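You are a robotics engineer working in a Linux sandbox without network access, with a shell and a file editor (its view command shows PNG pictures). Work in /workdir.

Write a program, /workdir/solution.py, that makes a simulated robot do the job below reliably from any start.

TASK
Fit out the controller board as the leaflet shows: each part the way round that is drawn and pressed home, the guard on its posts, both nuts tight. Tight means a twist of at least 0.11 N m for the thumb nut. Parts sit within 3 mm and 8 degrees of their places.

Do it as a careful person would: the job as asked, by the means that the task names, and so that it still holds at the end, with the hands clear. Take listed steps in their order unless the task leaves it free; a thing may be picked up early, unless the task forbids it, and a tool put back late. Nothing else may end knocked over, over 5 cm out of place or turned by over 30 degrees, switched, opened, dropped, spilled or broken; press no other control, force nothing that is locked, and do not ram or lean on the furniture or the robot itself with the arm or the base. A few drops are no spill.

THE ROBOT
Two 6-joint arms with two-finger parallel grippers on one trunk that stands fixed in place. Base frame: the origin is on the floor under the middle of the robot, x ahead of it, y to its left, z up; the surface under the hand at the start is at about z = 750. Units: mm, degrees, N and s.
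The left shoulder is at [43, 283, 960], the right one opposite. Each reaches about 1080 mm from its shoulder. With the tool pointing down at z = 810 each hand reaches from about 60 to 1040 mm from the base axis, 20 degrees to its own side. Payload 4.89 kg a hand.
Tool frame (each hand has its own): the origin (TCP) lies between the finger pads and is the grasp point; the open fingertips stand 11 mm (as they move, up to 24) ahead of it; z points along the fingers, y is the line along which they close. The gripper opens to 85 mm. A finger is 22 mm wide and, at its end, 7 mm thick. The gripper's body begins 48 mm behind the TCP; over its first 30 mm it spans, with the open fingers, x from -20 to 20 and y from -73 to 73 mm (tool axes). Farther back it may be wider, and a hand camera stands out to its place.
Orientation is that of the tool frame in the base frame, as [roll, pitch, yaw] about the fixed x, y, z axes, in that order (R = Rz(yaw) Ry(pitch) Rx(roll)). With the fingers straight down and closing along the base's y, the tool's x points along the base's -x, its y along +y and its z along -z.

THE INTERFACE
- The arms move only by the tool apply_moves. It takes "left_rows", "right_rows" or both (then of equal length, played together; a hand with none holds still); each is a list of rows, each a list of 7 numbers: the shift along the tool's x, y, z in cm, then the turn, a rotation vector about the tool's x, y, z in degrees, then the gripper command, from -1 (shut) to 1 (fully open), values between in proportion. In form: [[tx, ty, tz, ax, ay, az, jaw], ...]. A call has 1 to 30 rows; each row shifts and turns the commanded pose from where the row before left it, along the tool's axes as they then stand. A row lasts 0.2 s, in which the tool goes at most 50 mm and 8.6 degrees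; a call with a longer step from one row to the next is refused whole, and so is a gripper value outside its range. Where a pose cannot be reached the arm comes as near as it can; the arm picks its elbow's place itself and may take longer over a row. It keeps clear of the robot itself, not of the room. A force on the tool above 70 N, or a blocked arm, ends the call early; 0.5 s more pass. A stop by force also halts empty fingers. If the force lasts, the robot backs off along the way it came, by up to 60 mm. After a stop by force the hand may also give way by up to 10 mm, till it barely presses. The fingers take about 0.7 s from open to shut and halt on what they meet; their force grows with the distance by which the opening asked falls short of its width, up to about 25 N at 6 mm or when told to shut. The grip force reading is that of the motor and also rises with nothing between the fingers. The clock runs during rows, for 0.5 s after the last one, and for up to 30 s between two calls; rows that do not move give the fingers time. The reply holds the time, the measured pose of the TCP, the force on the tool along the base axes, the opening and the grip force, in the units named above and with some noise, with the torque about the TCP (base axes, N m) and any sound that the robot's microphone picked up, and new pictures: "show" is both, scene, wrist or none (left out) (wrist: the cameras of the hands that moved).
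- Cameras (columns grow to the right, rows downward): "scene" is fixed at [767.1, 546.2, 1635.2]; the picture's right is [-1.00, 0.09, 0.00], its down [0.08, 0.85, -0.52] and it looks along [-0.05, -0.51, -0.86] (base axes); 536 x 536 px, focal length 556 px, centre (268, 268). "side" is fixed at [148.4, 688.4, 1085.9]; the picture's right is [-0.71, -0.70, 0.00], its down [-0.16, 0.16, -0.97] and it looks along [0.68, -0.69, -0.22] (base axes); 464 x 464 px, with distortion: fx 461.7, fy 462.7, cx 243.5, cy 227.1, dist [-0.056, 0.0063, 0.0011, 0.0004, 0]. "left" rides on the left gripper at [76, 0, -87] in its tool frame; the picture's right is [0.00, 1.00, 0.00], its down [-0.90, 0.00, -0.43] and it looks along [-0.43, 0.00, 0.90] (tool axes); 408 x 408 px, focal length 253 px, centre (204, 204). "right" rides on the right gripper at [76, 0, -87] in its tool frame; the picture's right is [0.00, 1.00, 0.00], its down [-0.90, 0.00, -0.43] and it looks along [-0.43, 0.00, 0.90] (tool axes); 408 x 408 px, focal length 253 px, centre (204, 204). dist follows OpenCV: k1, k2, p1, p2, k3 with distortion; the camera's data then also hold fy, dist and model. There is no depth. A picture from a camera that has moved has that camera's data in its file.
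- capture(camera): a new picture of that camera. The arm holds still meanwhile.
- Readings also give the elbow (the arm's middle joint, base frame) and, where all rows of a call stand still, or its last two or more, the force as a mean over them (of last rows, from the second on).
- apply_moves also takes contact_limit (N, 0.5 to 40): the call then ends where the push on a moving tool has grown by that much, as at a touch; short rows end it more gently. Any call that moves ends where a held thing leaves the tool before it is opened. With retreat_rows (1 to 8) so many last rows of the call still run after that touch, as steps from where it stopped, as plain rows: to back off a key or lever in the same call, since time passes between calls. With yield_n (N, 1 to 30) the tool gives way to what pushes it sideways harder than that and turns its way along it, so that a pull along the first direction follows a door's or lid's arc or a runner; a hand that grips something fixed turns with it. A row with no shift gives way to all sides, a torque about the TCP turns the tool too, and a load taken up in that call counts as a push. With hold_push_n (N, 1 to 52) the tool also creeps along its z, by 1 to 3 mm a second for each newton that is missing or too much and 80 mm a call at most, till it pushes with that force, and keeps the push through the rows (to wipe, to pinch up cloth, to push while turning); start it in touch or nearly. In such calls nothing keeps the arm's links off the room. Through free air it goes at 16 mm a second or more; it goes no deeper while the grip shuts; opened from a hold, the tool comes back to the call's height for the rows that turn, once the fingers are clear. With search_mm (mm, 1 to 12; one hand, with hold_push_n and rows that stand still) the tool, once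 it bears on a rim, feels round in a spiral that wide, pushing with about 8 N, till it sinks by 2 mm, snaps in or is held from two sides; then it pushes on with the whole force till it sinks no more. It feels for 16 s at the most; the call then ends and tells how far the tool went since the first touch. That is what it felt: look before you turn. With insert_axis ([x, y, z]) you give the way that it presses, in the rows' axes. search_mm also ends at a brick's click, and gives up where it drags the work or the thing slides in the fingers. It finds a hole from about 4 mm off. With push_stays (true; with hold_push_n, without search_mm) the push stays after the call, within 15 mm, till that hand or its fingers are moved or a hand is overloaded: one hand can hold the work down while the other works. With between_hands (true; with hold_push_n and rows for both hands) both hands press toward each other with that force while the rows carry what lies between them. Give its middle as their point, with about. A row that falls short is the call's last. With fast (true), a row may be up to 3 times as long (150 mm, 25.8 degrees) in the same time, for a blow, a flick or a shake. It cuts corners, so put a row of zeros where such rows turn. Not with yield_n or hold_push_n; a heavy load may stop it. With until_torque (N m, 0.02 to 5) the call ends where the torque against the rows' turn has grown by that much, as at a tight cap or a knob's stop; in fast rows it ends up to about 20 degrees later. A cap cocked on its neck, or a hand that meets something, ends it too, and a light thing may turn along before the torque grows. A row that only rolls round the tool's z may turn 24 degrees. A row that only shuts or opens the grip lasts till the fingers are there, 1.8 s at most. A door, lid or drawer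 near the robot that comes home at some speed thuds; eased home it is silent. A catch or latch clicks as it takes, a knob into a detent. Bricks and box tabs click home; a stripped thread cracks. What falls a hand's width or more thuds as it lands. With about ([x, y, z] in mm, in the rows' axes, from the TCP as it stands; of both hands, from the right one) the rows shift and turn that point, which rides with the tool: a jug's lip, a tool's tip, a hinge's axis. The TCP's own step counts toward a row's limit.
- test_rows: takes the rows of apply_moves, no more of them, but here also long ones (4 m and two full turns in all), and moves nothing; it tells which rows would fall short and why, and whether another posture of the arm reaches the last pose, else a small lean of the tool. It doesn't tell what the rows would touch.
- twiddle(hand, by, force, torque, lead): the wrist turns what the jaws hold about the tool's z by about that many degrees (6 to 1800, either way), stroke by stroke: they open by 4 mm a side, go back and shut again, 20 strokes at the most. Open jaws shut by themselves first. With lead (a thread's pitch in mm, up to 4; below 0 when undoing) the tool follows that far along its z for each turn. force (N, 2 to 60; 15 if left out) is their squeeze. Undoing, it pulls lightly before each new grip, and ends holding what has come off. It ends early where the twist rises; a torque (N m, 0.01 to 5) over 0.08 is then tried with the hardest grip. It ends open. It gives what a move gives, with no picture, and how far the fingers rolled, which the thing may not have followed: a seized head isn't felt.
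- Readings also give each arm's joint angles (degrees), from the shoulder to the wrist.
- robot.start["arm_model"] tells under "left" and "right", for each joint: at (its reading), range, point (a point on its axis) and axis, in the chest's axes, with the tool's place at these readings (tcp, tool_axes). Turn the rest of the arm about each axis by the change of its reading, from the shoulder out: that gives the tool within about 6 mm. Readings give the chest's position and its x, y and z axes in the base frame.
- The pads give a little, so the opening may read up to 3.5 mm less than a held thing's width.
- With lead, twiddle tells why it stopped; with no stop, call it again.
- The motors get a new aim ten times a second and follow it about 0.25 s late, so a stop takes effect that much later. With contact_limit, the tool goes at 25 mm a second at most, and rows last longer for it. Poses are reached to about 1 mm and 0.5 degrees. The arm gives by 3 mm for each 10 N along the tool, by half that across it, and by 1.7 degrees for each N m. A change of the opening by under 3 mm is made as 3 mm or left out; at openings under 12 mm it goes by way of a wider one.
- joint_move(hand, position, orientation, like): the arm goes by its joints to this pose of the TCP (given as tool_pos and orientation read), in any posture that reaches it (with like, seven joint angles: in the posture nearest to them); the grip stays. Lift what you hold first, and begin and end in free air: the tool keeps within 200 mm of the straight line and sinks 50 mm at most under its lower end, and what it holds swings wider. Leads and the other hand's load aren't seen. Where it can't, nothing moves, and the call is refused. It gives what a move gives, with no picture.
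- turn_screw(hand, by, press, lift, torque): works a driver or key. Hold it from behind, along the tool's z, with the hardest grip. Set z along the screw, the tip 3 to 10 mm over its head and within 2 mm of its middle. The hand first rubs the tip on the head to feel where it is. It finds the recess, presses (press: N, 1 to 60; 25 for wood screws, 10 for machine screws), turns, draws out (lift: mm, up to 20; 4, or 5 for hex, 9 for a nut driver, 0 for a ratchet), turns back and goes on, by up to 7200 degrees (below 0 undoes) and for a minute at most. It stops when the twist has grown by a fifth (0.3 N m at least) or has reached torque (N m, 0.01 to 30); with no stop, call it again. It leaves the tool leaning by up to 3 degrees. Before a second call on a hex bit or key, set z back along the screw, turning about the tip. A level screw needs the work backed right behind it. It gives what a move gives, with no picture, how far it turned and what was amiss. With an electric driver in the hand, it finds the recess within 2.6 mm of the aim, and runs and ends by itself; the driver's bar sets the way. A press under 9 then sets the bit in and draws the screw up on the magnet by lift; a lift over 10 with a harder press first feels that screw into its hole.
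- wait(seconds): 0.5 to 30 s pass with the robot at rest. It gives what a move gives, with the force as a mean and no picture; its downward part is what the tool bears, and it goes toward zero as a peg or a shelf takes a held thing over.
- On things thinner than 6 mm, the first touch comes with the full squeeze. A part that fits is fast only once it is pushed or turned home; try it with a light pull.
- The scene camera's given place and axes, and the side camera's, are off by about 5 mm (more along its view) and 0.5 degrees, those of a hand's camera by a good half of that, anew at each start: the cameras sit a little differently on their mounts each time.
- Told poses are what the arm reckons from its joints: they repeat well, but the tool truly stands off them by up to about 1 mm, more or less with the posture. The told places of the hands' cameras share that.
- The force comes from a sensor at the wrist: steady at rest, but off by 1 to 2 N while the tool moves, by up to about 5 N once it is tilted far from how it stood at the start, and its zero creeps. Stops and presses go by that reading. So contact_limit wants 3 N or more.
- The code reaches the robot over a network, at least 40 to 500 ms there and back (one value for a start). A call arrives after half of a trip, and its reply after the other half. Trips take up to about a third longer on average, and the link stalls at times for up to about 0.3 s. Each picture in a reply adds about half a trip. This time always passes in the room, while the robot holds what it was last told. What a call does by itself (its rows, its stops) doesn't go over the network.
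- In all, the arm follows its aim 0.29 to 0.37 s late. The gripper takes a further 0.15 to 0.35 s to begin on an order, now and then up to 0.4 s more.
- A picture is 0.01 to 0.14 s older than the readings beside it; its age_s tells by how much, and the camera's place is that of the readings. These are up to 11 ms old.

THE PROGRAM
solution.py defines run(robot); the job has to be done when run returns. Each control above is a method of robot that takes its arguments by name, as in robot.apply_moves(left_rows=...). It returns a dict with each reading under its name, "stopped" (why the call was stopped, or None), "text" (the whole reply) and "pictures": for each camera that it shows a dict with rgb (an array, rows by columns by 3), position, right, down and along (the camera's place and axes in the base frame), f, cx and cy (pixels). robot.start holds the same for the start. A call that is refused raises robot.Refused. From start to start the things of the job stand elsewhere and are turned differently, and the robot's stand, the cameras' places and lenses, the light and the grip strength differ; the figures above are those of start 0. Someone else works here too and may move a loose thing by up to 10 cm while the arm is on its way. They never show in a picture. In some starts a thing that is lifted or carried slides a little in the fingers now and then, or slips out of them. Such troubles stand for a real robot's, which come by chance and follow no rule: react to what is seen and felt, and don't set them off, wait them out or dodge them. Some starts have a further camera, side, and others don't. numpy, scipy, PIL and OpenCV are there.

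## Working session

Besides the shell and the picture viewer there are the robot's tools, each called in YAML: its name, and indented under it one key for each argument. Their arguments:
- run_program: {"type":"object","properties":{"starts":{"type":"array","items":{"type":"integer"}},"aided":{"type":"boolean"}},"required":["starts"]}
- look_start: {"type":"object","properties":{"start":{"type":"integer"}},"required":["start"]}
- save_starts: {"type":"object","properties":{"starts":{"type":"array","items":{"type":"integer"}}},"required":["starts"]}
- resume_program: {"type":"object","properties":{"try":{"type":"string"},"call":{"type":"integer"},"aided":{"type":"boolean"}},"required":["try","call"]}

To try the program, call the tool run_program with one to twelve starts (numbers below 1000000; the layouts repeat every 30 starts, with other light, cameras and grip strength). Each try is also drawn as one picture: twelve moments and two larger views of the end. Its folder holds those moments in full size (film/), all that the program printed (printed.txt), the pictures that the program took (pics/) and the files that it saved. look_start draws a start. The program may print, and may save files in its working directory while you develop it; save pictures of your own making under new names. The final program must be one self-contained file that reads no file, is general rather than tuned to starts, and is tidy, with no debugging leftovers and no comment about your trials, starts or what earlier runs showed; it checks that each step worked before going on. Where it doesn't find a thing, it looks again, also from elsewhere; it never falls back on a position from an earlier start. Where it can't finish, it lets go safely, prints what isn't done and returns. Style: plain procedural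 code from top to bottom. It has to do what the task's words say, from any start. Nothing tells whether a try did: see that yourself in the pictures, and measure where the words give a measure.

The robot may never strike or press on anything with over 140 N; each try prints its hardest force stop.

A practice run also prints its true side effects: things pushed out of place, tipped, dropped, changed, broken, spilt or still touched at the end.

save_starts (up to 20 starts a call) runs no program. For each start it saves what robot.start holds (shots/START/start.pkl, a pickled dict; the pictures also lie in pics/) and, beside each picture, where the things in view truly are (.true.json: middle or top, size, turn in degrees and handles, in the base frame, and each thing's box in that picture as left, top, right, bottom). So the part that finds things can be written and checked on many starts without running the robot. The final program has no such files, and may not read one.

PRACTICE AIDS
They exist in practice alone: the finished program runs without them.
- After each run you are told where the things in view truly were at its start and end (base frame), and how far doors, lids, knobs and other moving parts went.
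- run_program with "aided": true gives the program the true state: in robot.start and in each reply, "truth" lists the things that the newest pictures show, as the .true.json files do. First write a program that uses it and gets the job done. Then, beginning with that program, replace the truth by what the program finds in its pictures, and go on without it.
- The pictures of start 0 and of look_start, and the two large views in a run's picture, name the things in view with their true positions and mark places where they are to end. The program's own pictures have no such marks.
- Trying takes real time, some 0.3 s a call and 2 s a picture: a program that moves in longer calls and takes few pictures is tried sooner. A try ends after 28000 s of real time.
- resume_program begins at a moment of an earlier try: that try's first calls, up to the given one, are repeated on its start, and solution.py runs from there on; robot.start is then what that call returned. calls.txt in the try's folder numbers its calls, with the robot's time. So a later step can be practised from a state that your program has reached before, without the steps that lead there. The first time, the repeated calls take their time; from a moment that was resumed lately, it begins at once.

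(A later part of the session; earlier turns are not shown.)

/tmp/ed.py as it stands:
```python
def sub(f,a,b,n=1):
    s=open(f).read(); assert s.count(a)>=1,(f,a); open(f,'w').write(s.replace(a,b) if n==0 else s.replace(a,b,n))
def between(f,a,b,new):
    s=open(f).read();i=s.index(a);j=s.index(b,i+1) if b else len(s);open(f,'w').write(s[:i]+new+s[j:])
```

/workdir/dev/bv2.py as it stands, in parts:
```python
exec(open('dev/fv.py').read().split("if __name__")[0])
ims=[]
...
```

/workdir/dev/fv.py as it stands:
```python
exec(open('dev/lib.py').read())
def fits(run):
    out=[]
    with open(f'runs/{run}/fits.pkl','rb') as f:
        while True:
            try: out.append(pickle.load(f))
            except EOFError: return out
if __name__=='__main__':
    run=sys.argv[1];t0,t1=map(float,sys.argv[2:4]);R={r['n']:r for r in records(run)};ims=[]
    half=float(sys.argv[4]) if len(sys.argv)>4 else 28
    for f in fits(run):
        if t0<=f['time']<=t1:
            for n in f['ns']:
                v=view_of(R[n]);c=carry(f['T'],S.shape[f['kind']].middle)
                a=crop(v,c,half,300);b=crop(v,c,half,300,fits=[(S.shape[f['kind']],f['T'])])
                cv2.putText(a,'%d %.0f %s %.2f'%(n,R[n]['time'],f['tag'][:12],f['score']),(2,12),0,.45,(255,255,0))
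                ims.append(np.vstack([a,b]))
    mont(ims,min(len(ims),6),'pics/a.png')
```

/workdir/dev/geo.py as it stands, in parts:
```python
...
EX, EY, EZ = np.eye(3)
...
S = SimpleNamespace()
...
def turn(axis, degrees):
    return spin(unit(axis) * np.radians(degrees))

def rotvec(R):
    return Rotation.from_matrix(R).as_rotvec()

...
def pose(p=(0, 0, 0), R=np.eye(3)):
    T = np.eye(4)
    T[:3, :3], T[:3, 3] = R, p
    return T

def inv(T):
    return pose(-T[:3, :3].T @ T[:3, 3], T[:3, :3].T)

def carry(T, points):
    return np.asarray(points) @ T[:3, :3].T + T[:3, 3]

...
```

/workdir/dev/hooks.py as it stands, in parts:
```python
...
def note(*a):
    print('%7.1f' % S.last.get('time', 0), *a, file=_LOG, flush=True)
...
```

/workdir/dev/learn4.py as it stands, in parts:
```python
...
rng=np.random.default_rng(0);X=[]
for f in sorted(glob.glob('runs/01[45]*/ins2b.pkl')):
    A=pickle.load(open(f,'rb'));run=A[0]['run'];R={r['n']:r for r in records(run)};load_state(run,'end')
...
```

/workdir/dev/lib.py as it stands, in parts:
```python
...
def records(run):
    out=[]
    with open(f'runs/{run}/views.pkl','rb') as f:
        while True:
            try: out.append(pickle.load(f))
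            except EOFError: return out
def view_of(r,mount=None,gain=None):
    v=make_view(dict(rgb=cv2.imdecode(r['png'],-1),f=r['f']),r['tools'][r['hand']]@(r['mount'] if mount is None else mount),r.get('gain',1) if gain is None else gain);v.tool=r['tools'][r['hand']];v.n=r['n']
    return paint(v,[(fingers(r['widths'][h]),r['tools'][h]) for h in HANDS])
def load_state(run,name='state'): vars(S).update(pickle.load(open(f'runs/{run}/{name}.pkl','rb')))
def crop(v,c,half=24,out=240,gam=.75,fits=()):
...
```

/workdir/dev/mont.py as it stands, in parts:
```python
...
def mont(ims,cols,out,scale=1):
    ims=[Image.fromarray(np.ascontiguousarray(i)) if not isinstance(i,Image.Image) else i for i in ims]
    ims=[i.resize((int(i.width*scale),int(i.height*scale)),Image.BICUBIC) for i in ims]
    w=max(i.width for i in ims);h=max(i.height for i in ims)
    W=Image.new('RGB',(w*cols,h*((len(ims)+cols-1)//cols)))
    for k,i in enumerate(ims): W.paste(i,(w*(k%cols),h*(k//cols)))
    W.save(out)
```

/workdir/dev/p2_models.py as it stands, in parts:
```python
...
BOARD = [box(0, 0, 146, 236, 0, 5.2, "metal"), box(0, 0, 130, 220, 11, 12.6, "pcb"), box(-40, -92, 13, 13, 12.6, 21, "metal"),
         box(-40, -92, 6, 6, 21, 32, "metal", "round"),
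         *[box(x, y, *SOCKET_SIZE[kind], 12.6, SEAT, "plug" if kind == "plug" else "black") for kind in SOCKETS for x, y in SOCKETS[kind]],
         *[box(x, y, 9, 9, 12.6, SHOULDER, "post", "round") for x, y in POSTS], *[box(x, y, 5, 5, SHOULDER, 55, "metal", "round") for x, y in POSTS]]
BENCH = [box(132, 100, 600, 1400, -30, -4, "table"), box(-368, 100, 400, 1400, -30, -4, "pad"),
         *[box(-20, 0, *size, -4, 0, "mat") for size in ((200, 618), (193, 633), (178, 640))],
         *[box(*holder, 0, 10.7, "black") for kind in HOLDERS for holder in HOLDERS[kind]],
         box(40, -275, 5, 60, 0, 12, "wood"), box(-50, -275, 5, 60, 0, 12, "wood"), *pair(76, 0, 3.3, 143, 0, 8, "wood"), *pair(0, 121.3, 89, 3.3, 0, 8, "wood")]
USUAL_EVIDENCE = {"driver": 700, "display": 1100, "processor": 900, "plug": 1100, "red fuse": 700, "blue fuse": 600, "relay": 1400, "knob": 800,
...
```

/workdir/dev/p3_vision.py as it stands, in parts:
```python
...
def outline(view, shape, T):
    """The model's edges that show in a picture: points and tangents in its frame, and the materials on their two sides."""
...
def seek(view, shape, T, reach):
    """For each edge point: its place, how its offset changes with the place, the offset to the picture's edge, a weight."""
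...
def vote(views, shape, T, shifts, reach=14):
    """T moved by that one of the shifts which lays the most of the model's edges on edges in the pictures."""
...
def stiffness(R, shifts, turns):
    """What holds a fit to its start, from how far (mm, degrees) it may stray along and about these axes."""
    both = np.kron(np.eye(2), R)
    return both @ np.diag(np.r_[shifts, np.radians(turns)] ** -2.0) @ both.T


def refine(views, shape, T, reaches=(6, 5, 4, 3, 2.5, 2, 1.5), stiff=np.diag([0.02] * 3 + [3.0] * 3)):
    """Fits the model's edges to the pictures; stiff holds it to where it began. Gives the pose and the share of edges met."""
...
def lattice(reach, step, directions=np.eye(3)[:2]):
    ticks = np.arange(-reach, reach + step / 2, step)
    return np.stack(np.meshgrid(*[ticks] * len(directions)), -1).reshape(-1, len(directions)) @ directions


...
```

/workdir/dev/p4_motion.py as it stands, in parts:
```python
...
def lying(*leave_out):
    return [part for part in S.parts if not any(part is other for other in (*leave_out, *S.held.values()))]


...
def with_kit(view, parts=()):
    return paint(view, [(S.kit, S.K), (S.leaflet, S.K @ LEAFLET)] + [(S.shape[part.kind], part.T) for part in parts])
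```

View /workdir/pics/a.png

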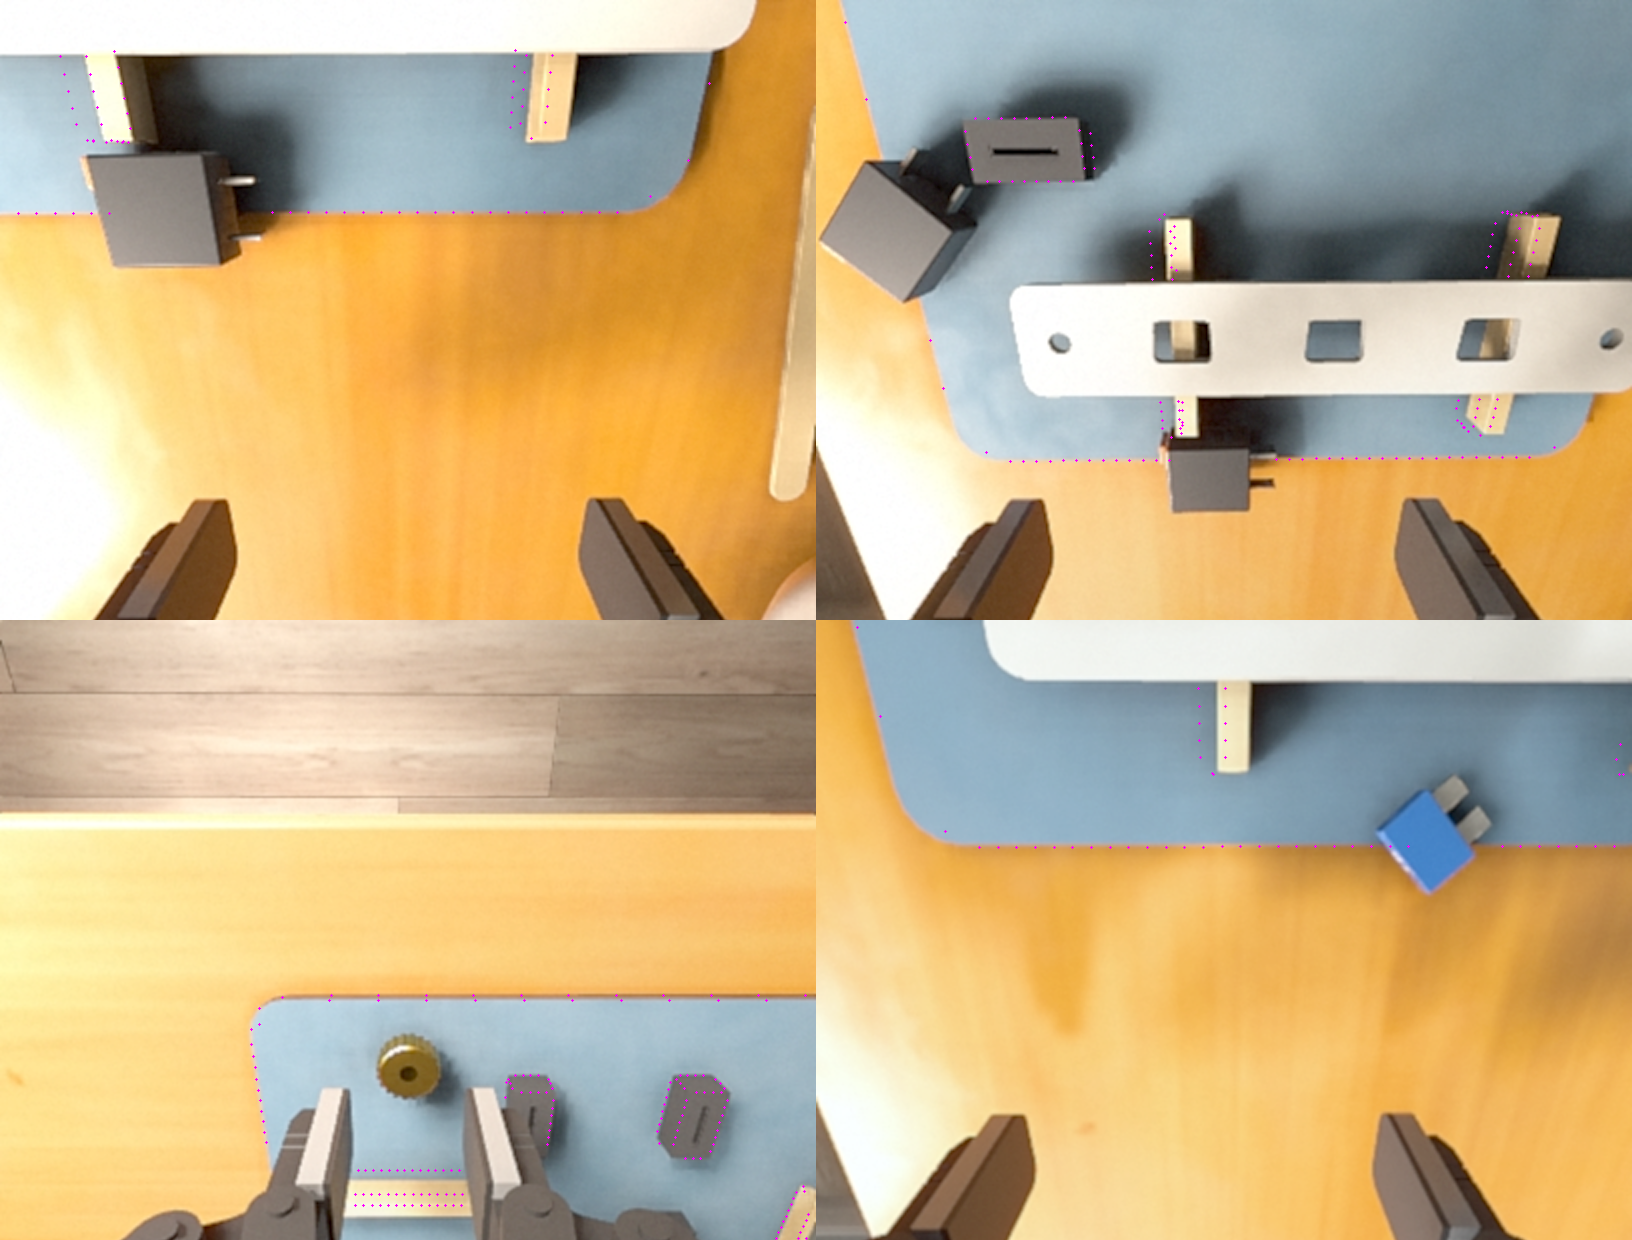

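```bash
cd /workdir; export OMP_NUM_THREADS=1; sed -i 's/box(40, -275, 5, 60, 0, 12, "wood"), box(-50, -275, 5, 60, 0, 12, "wood")/box(45, -275, 6, 60, 0, 12, "wood"), box(-45, -275, 6, 60, 0, 12, "wood")/' dev/p2_models.py; cat > /tmp/b4.py <<'EOF'
exec(open('dev/fv.py').read().split("if __name__")[0])
N=len(BENCH+BOARD);A=np.zeros((N,5,5));b=np.zeros((N,5));cnt=np.zeros(N)
for d in sorted(glob.glob('runs/01[45]*'))[::2]:
    run=d[5:];load_state(run,'end');R=[r for r in records(run) if r['tag']!='cal'][::3]
    for r in R:
        S.K=r['K'];v=with_kit(view_of(r),S.parts)
        K,sh=refine([v],S.kit,S.K,(4,3,2,1.5),stiffness(np.eye(3),(3,3,1),(.02,.02,.1)))
        if sh<.28: continue
        e=outline(v,S.kit,K);pts,slope,off,w=seek(v,S.kit,K,3)
        for k in np.unique(e.owners):
            i=e.owners==k;lo,hi=S.kit.lo[k],S.kit.hi[k];u=(e.points[i]-(lo+hi)/2)/((hi-lo)/2);s=slope[i]@K[:3,:3]
            J=np.column_stack([s[:,0],s[:,1],s[:,0]*u[:,0]/2,s[:,1]*u[:,1]/2,s[:,2]*(u[:,2]+1)/2])
            A[k]+=J.T@(J*w[i,None]);b[k]+=J.T@(w[i]*off[i]);cnt[k]+=w[i].sum()
for k,it in enumerate(BENCH+BOARD):
    if cnt[k]>20: print(it[6],(np.add(it[0:4:2],it[1:4:2])/2).round(1),np.subtract(it[1:6:2],it[0:6:2]).round(1),'dx dy dsx dsy dtop',np.linalg.solve(A[k]+np.eye(5)*5,b[k]).round(1),int(cnt[k]))
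EOF
python /tmp/b4.py
```

```text
mat [-20.   0.] [200. 618.   4.] dx dy dsx dsy dtop [-0.  -0.   0.   0.1 -0. ] 2232
mat [-20.   0.] [193. 633.   4.] dx dy dsx dsy dtop [-0.2 -0.1 -0.4  0.5 -0.3] 67
mat [-20.   0.] [178. 640.   4.] dx dy dsx dsy dtop [-0.   0.  -0.2 -0.  -0.1] 1827
black [ 44. 285.] [18.  26.  10.7] dx dy dsx dsy dtop [-0. -0.  0.  0.  0.] 1623
black [ 44. 230.] [18.  26.  10.7] dx dy dsx dsy dtop [-0.  0.  0.  0.  0.] 1901
black [ 44. 175.] [18.  26.  10.7] dx dy dsx dsy dtop [-0.   0.   0.1  0.   0. ] 1741
black [-16. 285.] [29.  23.7 10.7] dx dy dsx dsy dtop [-0. -0.  0. -0.  0.] 2248
black [-16. 230.] [23.7 29.  10.7] dx dy dsx dsy dtop [ 0. -0. -0.  0. -0.] 2555
black [-16. 175.] [29.  23.7 10.7] dx dy dsx dsy dtop [ 0. -0.  0. -0. -0.] 2664
black [-78. 270.] [20.  34.5 10.7] dx dy dsx dsy dtop [ 0. -0.  0. -0.  0.] 2309
black [-78. 190.] [47.  26.  10.7] dx dy dsx dsy dtop [0.  0.  0.  0.1 0. ] 3433
black [  42. -175.] [21.  29.  10.7] dx dy dsx dsy dtop [ 0.  0.  0.  0. -0.] 1491
black [ -18. -175.] [29.  21.  10.7] dx dy dsx dsy dtop [ 0.   0.  -0.   0.1 -0. ] 2368
black [ -80. -175.] [26.  13.  10.7] dx dy dsx dsy dtop [ 0.   0.  -0.   0.  -0.1] 1700
black [ -80. -230.] [26.  13.  10.7] dx dy dsx dsy dtop [ 0.  0. -0.  0. -0.] 1461
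wood [  45. -275.] [ 6. 60. 12.] dx dy dsx dsy dtop [-0.  -0.1  0.1 -0.  -0.2] 1007
wood [ -45. -275.] [ 6. 60. 12.] dx dy dsx dsy dtop [-0.1 -0.   0.1 -0.1 -0.2] 906
wood [76.  0.] [  3.3 143.    8. ] dx dy dsx dsy dtop [ 0.2 -0.  -0.3 -0.2 -0.1] 1726
wood [-76.   0.] [  3.3 143.    8. ] dx dy dsx dsy dtop [-0.1 -0.  -0.1 -0.   0.1] 3244
wood [  0.  121.3] [89.   3.3  8. ] dx dy dsx dsy dtop [-0.   0.  -0.2 -0.2 -0.1] 3002
wood [   0.  -121.3] [89.   3.3  8. ] dx dy dsx dsy dtop [-0.1 -0.1 -0.2 -0.1 -0. ] 2999
metal [0. 0.] [146.  236.    5.2] dx dy dsx dsy dtop [-0.  -0.1 -0.1 -0.   0.1] 3492
pcb [0. 0.] [130.  220.    1.6] dx dy dsx dsy dtop [ 0.  -0.  -0.1 -0.1 -0.2] 6833
metal [-40. -92.] [13.  13.   8.4] dx dy dsx dsy dtop [-0.  -0.1  0.1 -0.1  0.2] 571
metal [-40. -92.] [ 6.  6. 11.] dx dy dsx dsy dtop [ 0.  -0.1 -0.3 -0.   0.2] 255
black [ 6. 68.] [25.2 19.8  9. ] dx dy dsx dsy dtop [-0.   0.  -0.1 -0.1 -0. ] 1051
black [ 6. 28.] [25.2 19.8  9. ] dx dy dsx dsy dtop [-0.  -0.  -0.1  0.  -0. ] 1152
black [  6. -12.] [25.2 19.8  9. ] dx dy dsx dsy dtop [-0.  -0.  -0.1 -0.2 -0.1] 1025
black [-40.  12.] [16.1 30.7  9. ] dx dy dsx dsy dtop [ 0.1  0.  -0.1 -0.2 -0. ] 1250
black [-40.  72.] [22.1 43.2  9. ] dx dy dsx dsy dtop [ 0.1  0.  -0.  -0.1  0. ] 1852
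plug [50. 68.] [14.4 22.4  9. ] dx dy dsx dsy dtop [-0.1  0.  -0.  -0.   0.1] 782
plug [50. 28.] [14.4 22.4  9. ] dx dy dsx dsy dtop [-0.1 -0.  -0.   0.   0.1] 731
plug [ 50. -12.] [14.4 22.4  9. ] dx dy dsx dsy dtop [-0.  -0.  -0.  -0.2  0.1] 718
black [-40. -28.] [22.1  9.3  9. ] dx dy dsx dsy dtop [ 0.  -0.  -0.2 -0.1  0. ] 874
black [-40. -55.] [22.1  9.3  9. ] dx dy dsx dsy dtop [-0.   0.  -0.2 -0.1 -0. ] 859
black [ 46. -86.] [17.3 25.1  9. ] dx dy dsx dsy dtop [-0.   0.  -0.1 -0.1  0. ] 852
black [  5. -86.] [17.3 25.1  9. ] dx dy dsx dsy dtop [-0.   0.  -0.1 -0.1  0. ] 986
post [  6. 100.] [ 9.   9.  31.2] dx dy dsx dsy dtop [-0.1 -0.  -0.2 -0.1 -0. ] 569
post [  6. -44.] [ 9.   9.  31.2] dx dy dsx dsy dtop [-0.  -0.  -0.4 -0.2 -0.1] 512
metal [  6. 100.] [ 5.   5.  11.2] dx dy dsx dsy dtop [-0.1  0.   0.1 -0.1 -0.1] 222
metal [  6. -44.] [ 5.   5.  11.2] dx dy dsx dsy dtop [ 0.1 -0.1  0.1 -0.1 -0.2] 242
```

```bash
cd /workdir; python - <<'EOF'
exec(open('/tmp/ed.py').read())
between('dev/p5_find.py','    for reach in (4, 12):','def survey','''    stiff, local = stiffness(np.eye(3), (3, 3, 1), (0.02, 0.02, 0.15)), carry(inv(S.K), place)
    for reach, bar in ((4, 0.18), (12, 0.26)):
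        voted = vote(views, shape, S.K, np.vstack([lattice(reach, 0.8) + z * EZ for z in range(-2, 3)]), 3 * reach + 2)
        near, far = refine(views, shape, S.K, (5, 4, 3, 2.5, 2, 1.5), stiff), refine(views, shape, voted, (3, 2.5, 2, 1.5), stiff)
        K, share = far if far[1] > 1.1 * near[1] else near
        if share < 0.24 or np.linalg.norm(carry(K, local) - place) > 1.5: note("kit", carry(K, local) - place, np.degrees(rotvec(K[:3, :3] @ S.K[:3, :3].T)), round(share, 2))
        if share > bar:
            level = turn(EZ, np.degrees(rotvec(K[:3, :3])[2]))
            K = pose(carry(K, local) - level @ local, level)
            for part in lying():
                part.T = K @ inv(S.K) @ part.T
            S.K = K
            return True
    return False


''')
EOF
for s in 66 77 79; do grep -B4 -A2 "row 2 .*held thing" runs/016_start$s/moves.txt | cut -c1-210; echo; done
```

```text
219 643.4 cpu 0.1 apply_m right 3 {'show': 'wrist'} [707.0, -47.2, 851.0] [180.0, 59.8, -60.0] [0.7, 1.9, 0.5] 85.2 
220 646.3 cpu 1.3 apply_m right 2  [710.6, -52.2, 866.5] [-179.9, 59.7, -60.3] [0.3, 1.6, 0.0] 29.2 
221 648.0 cpu 0.0 apply_m right 3  [706.7, -48.0, 863.1] [-179.9, 59.7, -59.8] [0.7, 1.4, 0.1] 29.2 
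222 652.0 cpu 0.0 apply_m right 15 {'contact_limit': 5} [698.5, -31.2, 851.8] [-180.0, 59.7, -60.4] [0.4, 1.3, 0.2] 29.2 
223 654.8 cpu 0.0 apply_m right 2  [698.1, -31.5, 851.9] [-179.6, 59.7, -59.8] [-0.8, 1.1, 0.4] 20.8 stopped in row 2 (right hand): the held thing left the tool; the commanded pose is now the measured one
224 656.4 cpu 0.0 apply_m right 2  [698.1, -31.6, 851.9] [-179.3, 59.7, -59.5] [0.3, 1.2, 0.1] 20.4 
225 658.5 cpu 0.0 apply_m left 1  [673.7, 10.9, 840.5] [-179.8, 59.9, 120.0] [3.3, 0.5, -0.8] 28.0 
--
547 1497.2 cpu 3.9 apply_m right 13  [531.3, -324.8, 950.3] [179.9, -0.2, 179.8] [-0.3, 1.0, 0.1] 84.8 
548 1500.6 cpu 0.0 apply_m left 12 {'show': 'wrist'} [619.1, 9.4, 810.9] [179.9, 0.2, 150.1] [0.6, 0.1, 0.5] 29.6 
549 1502.8 cpu 0.4 apply_m left 3  [618.4, 9.3, 802.8] [179.9, 0.1, 150.1] [0.5, 0.0, 0.7] 29.6 
550 1506.8 cpu 0.0 apply_m left 15 {'contact_limit': 5} [619.0, 8.9, 780.4] [-179.7, 0.0, 149.6] [0.5, -0.5, 0.8] 29.6 
551 1509.5 cpu 0.0 apply_m left 2  [619.0, 8.9, 780.6] [-179.7, 0.0, 149.6] [0.2, -0.6, 0.5] 20.0 stopped in row 2 (left hand): the held thing left the tool; the commanded pose is now the measured one
552 1511.1 cpu 0.0 apply_m left 2  [619.0, 8.9, 780.6] [-179.7, 0.0, 149.6] [0.4, -0.4, 1.2] 20.0 
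553 1513.5 cpu 0.0 apply_m left 7  [618.5, 9.1, 804.5] [-179.7, -0.1, 149.6] [0.4, -0.6, 0.0] 20.0 

81 249.9 cpu 0.1 apply_m right 3 {'show': 'wrist'} [774.4, 227.9, 859.5] [-127.8, -3.4, -27.3] [0.3, 1.0, -1.2] 85.2 
82 254.1 cpu 2.1 apply_m right 2  [759.7, 224.3, 866.8] [-126.1, -3.4, -27.4] [1.4, 0.8, -0.8] 18.9 
83 255.6 cpu 0.0 apply_m right 3  [762.2, 227.4, 863.4] [-126.1, -3.4, -26.9] [0.4, 1.4, -1.3] 18.9 
84 259.6 cpu 0.0 apply_m right 15 {'contact_limit': 5} [770.4, 243.8, 850.7] [-126.1, -3.4, -26.9] [1.5, 0.7, -0.7] 18.9 
85 261.9 cpu 0.0 apply_m right 2  [771.3, 243.3, 850.5] [-126.0, -3.0, -26.9] [0.5, 1.0, -0.8] 10.5 stopped in row 2 (right hand): the held thing left the tool; the commanded pose is now the measured one
86 263.7 cpu 0.0 apply_m right 2  [771.3, 243.3, 850.5] [-126.0, -2.9, -26.9] [1.3, 0.9, -0.8] 10.5 
87 265.7 cpu 0.0 apply_m left 1  [798.0, 277.9, 842.2] [-161.1, -49.9, -144.0] [1.2, -2.8, 4.1] 28.8 
--
626 1772.2 cpu 2.9 apply_m left 13 {'show': 'wrist'} [710.3, 341.3, 809.7] [179.8, 0.0, -179.6] [0.0, 0.5, 0.6] 29.1 
627 1774.2 cpu 0.3 apply_m left 3  [710.2, 341.2, 802.8] [179.8, 0.0, -179.7] [-0.1, 1.1, 0.4] 29.1 
628 1778.0 cpu 0.0 apply_m left 15 {'contact_limit': 5} [709.9, 341.4, 780.2] [-179.7, -0.2, -179.7] [0.2, 0.7, 0.8] 29.1 
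629 1780.0 cpu 0.0 apply_m left 2  [709.9, 341.3, 779.1] [-179.7, -0.2, -179.7] [-0.2, 0.8, 1.2] 20.1 
630 1781.1 cpu 0.0 apply_m left 2  [709.9, 341.3, 779.0] [-179.7, -0.2, -179.7] [0.0, 0.8, 1.2] 20.1 stopped in row 2 (left hand): the held thing left the tool; the commanded pose is now the measured one
631 1783.5 cpu 0.0 apply_m left 7  [710.1, 341.2, 802.9] [-179.7, -0.2, -179.7] [0.9, 0.1, 0.3] 20.1 
632 1787.1 cpu 0.1 apply_m left 13 {'show': 'wrist'} [827.5, 56.0, 843.6] [179.9, -0.1, 150.1] [0.4, 0.5, 0.4] 20.1 

42 153.2 cpu 2.0 apply_m right 2  [704.9, -95.2, 846.5] [-135.2, -0.2, 30.1] [-0.9, 0.9, -3.3] 18.8 
43 154.6 cpu 0.0 apply_m right 3  [702.8, -91.5, 842.5] [-135.2, -0.2, 30.1] [-0.4, 0.1, -2.8] 18.8 
44 158.3 cpu 0.0 apply_m right 15 {'contact_limit': 5} [694.8, -77.3, 826.5] [-135.7, 0.3, 30.1] [-0.7, 0.8, -2.5] 18.8 
45 159.6 cpu 0.0 apply_m right 2  [694.2, -77.6, 826.5] [-135.6, 0.0, 29.8] [0.5, 1.3, -2.6] 10.4 
46 160.6 cpu 0.0 apply_m right 2  [694.4, -77.5, 826.5] [-135.6, 0.3, 30.0] [-1.2, 0.0, -2.2] 10.4 stopped in row 2 (right hand): the held thing left the tool; the commanded pose is now the measured one
47 161.9 cpu 0.0 apply_m left 1  [675.3, -40.3, 815.7] [-179.8, 44.8, 120.0] [-2.3, -0.6, -3.1] 28.8 
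48 164.0 cpu 0.0 apply_m left 7  [659.6, -12.4, 847.7] [-179.8, 44.8, 120.0] [-2.2, -0.4, -2.9] 28.8 
--
231 599.2 cpu 0.1 apply_m right 3 {'show': 'wrist'} [666.2, -94.4, 828.9] [-179.4, 52.5, -119.6] [-0.1, -2.2, -2.1] 84.8 
232 602.6 cpu 1.6 apply_m right 2  [663.4, -97.3, 847.2] [179.4, 50.4, -120.6] [-0.2, -2.5, -2.6] 29.5 
233 603.9 cpu 0.0 apply_m right 3  [667.3, -93.0, 843.2] [179.4, 50.4, -120.0] [-0.4, -2.2, -2.8] 29.5 
234 607.7 cpu 0.0 apply_m right 15 {'contact_limit': 5} [674.6, -78.3, 829.2] [179.6, 50.7, -120.2] [-0.6, -2.4, -2.1] 29.5 
235 609.8 cpu 0.0 apply_m right 2  [674.1, -77.6, 829.1] [179.8, 50.7, -120.0] [-0.5, -2.3, -2.7] 26.0 stopped in row 2 (right hand): the held thing left the tool; the commanded pose is now the measured one
236 611.1 cpu 0.0 apply_m right 2  [674.5, -77.7, 829.2] [-179.9, 50.7, -119.9] [1.7, -4.6, -2.6] 20.4 
237 612.5 cpu 0.0 apply_m left 1  [697.9, -38.6, 817.2] [179.6, -52.7, -119.7] [-2.9, 2.1, -0.4] 28.0 
```

```bash
cd /workdir; awk '$1>260 && $1<420' runs/016_start85/log.txt | cut -c1-200; echo; awk '$1>750 && $1<930' runs/016_start80/log.txt | grep -vE "homed|bear" | cut -c1-200; echo;  awk '$1>1030 && $1<1130' runs/016_start81/log.txt | grep -vE "homed|bear" | cut -c1-200
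```

```text
  264.4 shut 21.3 20.8 26.4 [0.1, 0.1, 0.8]
  283.3 other hand sees [-0.09 -0.71  0.76] [-3.12  0.07 -1.25] score 0.56 0.28
  283.3 take 10.2 [ 0.5   0.   -0.87] [-2.38  0.   11.81] 17.5
  295.8 shut 10.5 10.2 18.3 [-1.3, 1.7, 0.0]
  310.7 kit [ 0.31 -1.02 -0.48] [ 0.    0.   -0.11] 0.41
  310.7 glance driver [0.2  0.03 0.13] 0.0 score 0.52 0.31
  313.1 homed (0, 0) [0.06 0.02 7.75] [0.   0.11 0.13] 14.0
  318.5    bear 5.8:2 4.8:7 4.3:5 3.6:13
  321.2 IN driver [0.36 0.32 3.65]
  325.6 SETBACK driver the driver cannot be pressed
  336.1 kit [0.25 1.04 0.51] [-0.   -0.    0.12] 0.38
  336.1 inspect driver left [876.32 178.53 786.45] moved [-0.16 -0.08  4.59] 2.8 tilt 2.8 score 0.69 0.26 ('driver module', [876.0, 178.0, 786.0], -90.0, 1)
  336.1 plan driver left 10.2 10 [ 0.  0. -1.] [1.   0.   5.15] 10.3
  341.4 glance driver [0.17 0.05 0.09] 0.0 score 0.78 0.28
  351.0 shut 9.9 10.2 24.8 [-0.3, 0.2, 5.8]
  354.7 glance driver [-0.94 -0.08 -0.64] 0.0 score 0.39 0.19
  357.1 homed (0, 0) [-0.1  -0.1   7.32] [-0.3  -0.17  0.08] 18.5
  362.5       >> apply_moves heard: snap
  366.6    bear 5.8:3 4.2:8 3.0:5 2.8:12 -0.8:6* -0.8:13* -0.9:17*
  370.6 IN driver [ 0.6  -0.2  -0.88]
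  376.3 glance driver [-0.    0.11 -0.01] 0.0 score 0.73 0.23
  376.3 SEATED driver ('driver module', [876.0, 178.0, 781.0], -90.0, 0) wanted [876.36 178.62 781.91]
  376.3 ===== driver call 128
  387.6 inspect driver left [964.81 357.22 758.49] moved [-0.16  0.02 -0.  ] 0.0 tilt 103.0 score 1.03 0.36 ('driver module', [965.0, 357.0, 757.0], -55.0, 103)
  387.6 plan driver left 20.8 10 [0.   0.87 0.5 ] [ 0.   -0.6   1.65] 8.6
  400.7 glance driver [0.52 0.25 0.28] 0.0 score 0.79 0.22
  410.1 shut 20.7 20.8 26.7 [0.0, 0.0, 1.8]

  750.7 glance plug [-0.31 -0.02 -0.15] 0.0 score 0.44 0.29
  750.7 SEATED plug ('terminal plug', [772.0, -12.0, 781.0], -90.0, 1) wanted [771.47 -11.64 780.64]
  750.7 ===== red fuse call 306
  760.4 inspect red fuse right [ 719.68 -198.07  756.9 ] moved [-0.7  -0.19  0.15] 10.1 tilt 90.0 score 0.9 0.29 ('red fuse', [720.0, -198.0, 757.0], 2.0, 90)
  760.4 plan red fuse right 19.1 10 [-0. -1.  0.] [-14.    -1.49   2.55] 19.7
  769.6 glance red fuse [0.03 0.35 0.02] 0.0 score 0.85 0.25
  779.0 shut 13.6 19.1 34.8 [0.3, 0.4, 1.8]
  782.1 SETBACK red fuse the fingers did not get hold of the red fuse
  790.8 inspect red fuse right [ 719.48 -198.37  756.39] moved [-0.34 -0.39 -0.39] 0.3 tilt 90.0 score 0.86 0.27 ('red fuse', [719.0, -199.0, 757.0], 2.0, 90)
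  790.8 plan red fuse right 19.1 10 [-0. -1.  0.] [-14.    -1.49   2.55] 20.2
  800.9 glance red fuse [-0.06 -0.23 -0.03] 0.0 score 0.84 0.26
  810.5 shut 0.0 19.1 27.4 [1.1, 0.2, 7.8]
  813.9 SETBACK red fuse the fingers did not get hold of the red fuse
  822.6 inspect red fuse right [ 711.41 -201.06  756.32] moved [-8.04 -2.71 -0.12] 2.3 tilt 90.0 score 0.88 0.27 ('red fuse', [712.0, -201.0, 757.0], -5.0, 90)
  822.6 STAGING red fuse right False 19.1 10 16.3
  831.0 glance red fuse [-0.1   0.66 -0.05] 0.0 score 0.92 0.3
  839.9 shut 18.8 19.1 29.9 [0.5, 0.1, -0.6]
  853.2 put down [ 710.86 -219.64  756.93] [-0.1  -0.16 -0.42] 0
  865.7 inspect red fuse right [ 710.59 -219.87  756.82] moved [-0.37 -0.15 -0.08] 0.8 tilt 90.0 score 0.88 0.27 ('red fuse', [711.0, -220.0, 757.0], -15.0, 90)
  865.7 NUDGE red fuse right [ 0.87 -0.5   0.  ] 0.0 -7.0
  887.5 kit [ 0.01  0.03 -0.19] [ 0.   -0.   -0.01] 0.26
  887.5 inspect red fuse right [ 720.69 -226.4   756.51] moved [-0.6  -0.38 -0.12] 8.6 tilt 90.0 score 0.84 0.24 ('red fuse', [720.0, -227.0, 757.0], -15.0, 90)
  887.5 plan red fuse right 19.0 10 [ 0. -1.  0.] [ 0.   -1.74 -5.95] 13.3
  895.9 glance red fuse [-0.16  0.32 -0.11] 0.0 score 0.81 0.25
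  904.6 shut 18.8 19.0 30.4 [0.7, 0.1, -0.3]
  920.1 other hand sees [-0.04  0.14 -0.56] [1.06 0.54 0.98] score 0.67 0.38
  920.1 take 5.5 [ 0.  0. -1.] [-0.    0.    6.98] 6.5

 1032.5 IN red fuse [ 0.67  0.26 -1.08]
 1038.1 glance red fuse [ 0.16 -0.09  0.08] 0.0 score 0.71 0.39
 1038.1 SEATED red fuse ('red fuse', [731.0, -77.0, 779.0], 90.0, 0) wanted [731.71 -77.84 778.83]
 1038.1 ===== blue fuse call 394
 1045.9 inspect blue fuse right [ 665.6  -170.67  756.9 ] moved [-0.39  0.08 -0.59] 2.2 tilt 90.0 score 1.28 0.48 ('blue fuse', [665.0, -170.0, 757.0], 11.0, 90)
 1045.9 STAGING blue fuse left False 19.1 10 15.9
 1059.3 glance blue fuse [-0.29  0.36 -0.16] 0.0 score 1.26 0.48
 1068.8 shut 12.9 19.1 25.5 [-0.5, 1.1, 1.4]
 1072.3 SETBACK blue fuse the fingers did not get hold of the blue fuse
 1084.1 inspect blue fuse right [ 669.03 -169.49  756.63] moved [ 3.49  1.29 -0.24] 0.1 tilt 90.0 score 1.34 0.52 ('blue fuse', [669.0, -169.0, 757.0], 11.0, 90)
 1084.1 STAGING blue fuse left False 19.1 10 14.4
 1098.3 glance blue fuse [-0.33  0.52 -0.19] 0.0 score 1.22 0.44
 1107.5 shut 18.9 19.1 21.4 [-0.1, 1.5, -0.3]
 1121.8 put down [671.16  51.   757.53] [-0.37 -0.47 -0.44] 0
```

```bash
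cd /workdir; export OMP_NUM_THREADS=1; ls pics | head -50; ls runs/00[0-3]* | head -40; cat > /tmp/v5.py <<'EOF'
exec(open('dev/fv.py').read().split("if __name__")[0])
ims=[]
for run in ('016_start61','016_start77'):
    R={r['n']:r for r in records(run)}
    for kind,k in (('plug',9),('knob',3),('red fuse',3),('guard',3)):
        L=[(F,n) for F in fits(run) if F['kind']==kind and F['tag'].startswith('present' if kind!='guard' else 'inspect') for n in F['ns']] or [(F,n) for F in fits(run) if F['kind']==kind for n in F['ns']]
        for F,n in L[:k]: ims.append(crop(view_of(R[n]),carry(F['T'],S.shape[kind].middle),20 if kind!='guard' else 90,200))
mont(ims,9,'pics/a.png')
EOF
python /tmp/v5.py
```

```text
a.png
b.png
c.png
m_a.png
m_b.png
m_c.png
pics
```

View /workdir/pics/a.png

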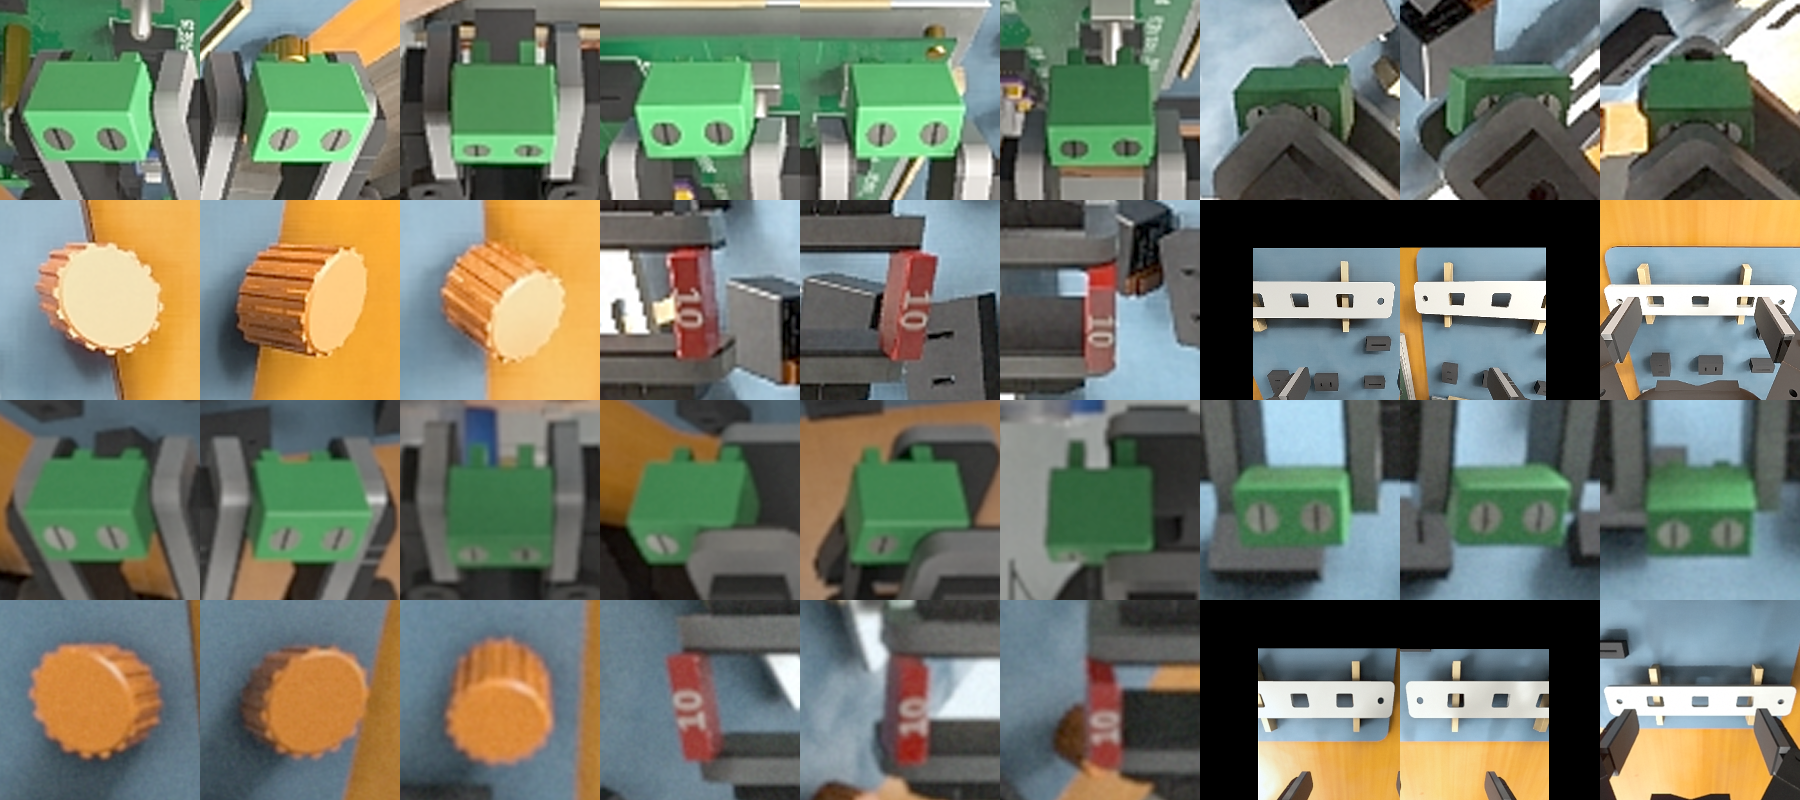

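```bash
cd /workdir; ls dev; wc -l dev/*.py; cat dev/build.sh; cat /tmp/ed.py; cat dev/hooks.py dev/r_full.py
```

```text
avg.py
ba.py
base.py
boot.py
build.sh
bv.py
bv2.py
cal.py
cmp.py
cmp2.py
collect.py
crops.py
det.py
det2.py
em.py
em3.py
fitkit.py
fitparts.py
fv.py
geo.py
hooks.py
ins2.py
kit0.py
km.py
learn.py
learn2.py
learn3.py
learn4.py
lib.py
mont.py
mounts007.pkl
mounts007_old.pkl
ortho.py
p2_models.py
p3_vision.py
p4_motion.py
p5_find.py
p6_plan.py
p7_job.py
pix.pkl
pix2.pkl
pix3_0.pkl
pix3_1.pkl
pl.py
pl2.py
poses007.pkl
r_data.py
r_full.py
r_mot.py
r_survey.py
r_test.py
sim.py
sv.py
swatch.py
swatch_new.py
swatch_old.py
t1.py
t2.py
t3.py
undef.py
vis0.py
wb.py
    25 dev/avg.py
    35 dev/ba.py
    71 dev/base.py
    20 dev/boot.py
    14 dev/bv.py
    10 dev/bv2.py
    10 dev/cal.py
    15 dev/cmp.py
    14 dev/cmp2.py
    34 dev/collect.py
    28 dev/crops.py
     8 dev/det.py
    10 dev/det2.py
    46 dev/em.py
    40 dev/em3.py
    52 dev/fitkit.py
    38 dev/fitparts.py
    18 dev/fv.py
   147 dev/geo.py
    46 dev/hooks.py
    30 dev/ins2.py
    14 dev/kit0.py
    16 dev/km.py
    18 dev/learn.py
    18 dev/learn2.py
    27 dev/learn3.py
    23 dev/learn4.py
    28 dev/lib.py
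    10 dev/mont.py
    29 dev/ortho.py
    74 dev/p2_models.py
   531 dev/p3_vision.py
   190 dev/p4_motion.py
   135 dev/p5_find.py
   260 dev/p6_plan.py
   419 dev/p7_job.py
    21 dev/pl.py
    18 dev/pl2.py
    17 dev/r_data.py
    24 dev/r_full.py
    31 dev/r_mot.py
    12 dev/r_survey.py
    21 dev/r_test.py
    86 dev/sim.py
    13 dev/sv.py
    23 dev/swatch.py
    22 dev/swatch_new.py
    22 dev/swatch_old.py
     9 dev/t1.py
    10 dev/t2.py
    14 dev/t3.py
    21 dev/undef.py
   165 dev/vis0.py
    13 dev/wb.py
  3045 total
cd /workdir/dev; for f in geo swatch p2_models p3_vision p4_motion p5_find p6_plan p7_job "$@"; do [ -f $f.py ] && { cat $f.py; echo; echo; }; done > ../solution.py
def sub(f,a,b,n=1):
    s=open(f).read(); assert s.count(a)>=1,(f,a); open(f,'w').write(s.replace(a,b) if n==0 else s.replace(a,b,n))
def between(f,a,b,new):
    s=open(f).read();i=s.index(a);j=s.index(b,i+1) if b else len(s);open(f,'w').write(s[:i]+new+s[j:])
import os, traceback
_LOG = open('log.txt', 'a'); _N = [0]
np.set_printoptions(precision=2, suppress=True, linewidth=200)
def note(*a):
    print('%7.1f' % S.last.get('time', 0), *a, file=_LOG, flush=True)
_snap = snap
def snap(hand):
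    v = _snap(hand); _N[0] += 1; v.n = _N[0]
    ok, png = cv2.imencode('.png', v.rgb)
    with open('views.pkl', 'ab') as f:
        pickle.dump(dict(n=v.n, png=png, f=v.f, hand=hand, tools={h: tool(h) for h in HANDS}, widths={h: opening(h) for h in HANDS}, mount=S.mount[hand], gain=S.gain[hand], K=getattr(S, 'K', None), time=S.last['time'], tag=getattr(S, 'tag', '')), f)
    return v
def save_state(name='state'):
    pickle.dump({k: getattr(S, k) for k in ('K', 'mount', 'told_mount', 'parts', 'held', 'jaw', 'gain')}, open(name + '.pkl', 'wb'))
def remember(views, fit):
    with open('fits.pkl', 'ab') as f:
        pickle.dump(dict(ns=[v.n for v in views], kind=fit.kind, T=fit.T, score=fit.score, share=fit.share, tag=getattr(S, 'tag', ''), time=S.last['time'], parts=[(p.kind, p.T) for p in lying()]), f)
def sounds():
    return ' | '.join(l for l in S.last['text'].split('\n') if any(w in l.lower() for w in ('sound', 'click', 'thud', 'heard')))
def truth_near(p):
    T = S.last.get('truth') or []
    T = T.get('things', []) if isinstance(T, dict) else T
    T = [t for t in T if 'centre' in t]
    if not T: return None
    t = min(T, key=lambda t: np.linalg.norm(np.array(t['centre']) - p))
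    return t['name'], t['centre'], t.get('yaw'), t.get('tilt')
CAP = 3200
def test_error(kind): return np.zeros(3)
class Logged:
    def __init__(self, robot):
        self.robot, self.start, self.Refused, self.n, self.f = robot, robot.start, robot.Refused, 0, open('moves.txt', 'a')
    def __getattr__(self, name):
        def call(**k):
            if S.last.get('time', 0) - self.start.get('time', 0) > CAP: raise KeyboardInterrupt
            c0 = time.process_time() - getattr(self, 'c', 0) if 'c' in vars(self) else 0
            try: r = getattr(self.robot, name)(**k)
            except self.Refused as e:
                print('REFUSED', name, e, file=self.f, flush=True); raise
            self.n += 1; self.c = time.process_time()
            h = k.get('hand') or k.get('camera') or ('left' if 'left_rows' in k else 'right')
            rows = k.get(h + '_rows', [])
            extra = [l for l in r['text'].split('\n') if not l.startswith(('left', 'right', 'chest', 'time'))]
            print(self.n, r.get('time'), 'cpu %.1f' % c0, name[:7], h, len(rows), {a: b for a, b in k.items() if 'rows' not in a and a != 'hand'} or '', r.get(h + '_tool_pos'), r.get(h + '_orientation'), r.get(h + '_wrist_force'), r.get(h + '_width'), ' | '.join(extra)[:400], file=self.f, flush=True)
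            if any('heard' in l for l in extra) or (r.get('stopped') and 'contact_limit' not in k): note('      >>', name, ' | '.join(extra)[:300])
            return r
        return call
def run(robot):
    try:
        start(Logged(robot))
        pickle.dump(robot.start.get('truth'), open('truth.pkl', 'wb'))
        locate_kit()
        S.tag = 'cal'
        for hand in HANDS[::-1]:
            calibrate_hand(hand)
        failed = []
        for kind in ORDER:
            note('=====', kind, 'call', S.robot.n)
            save_state('at%d' % S.robot.n)
            try:
                if not fit_next(kind):
                    note('FAILED', kind); failed.append(kind)
                    recover(0)
            except Exception:
                note(traceback.format_exc()); failed.append(kind + '!')
                recover(0)
        recover(0)
        save_state('end')
        print('failed', failed)
    except KeyboardInterrupt: note('CAPPED'); print('CAPPED'); save_state('end')
    except Exception: note(traceback.format_exc()); print(traceback.format_exc()[-300:])
```

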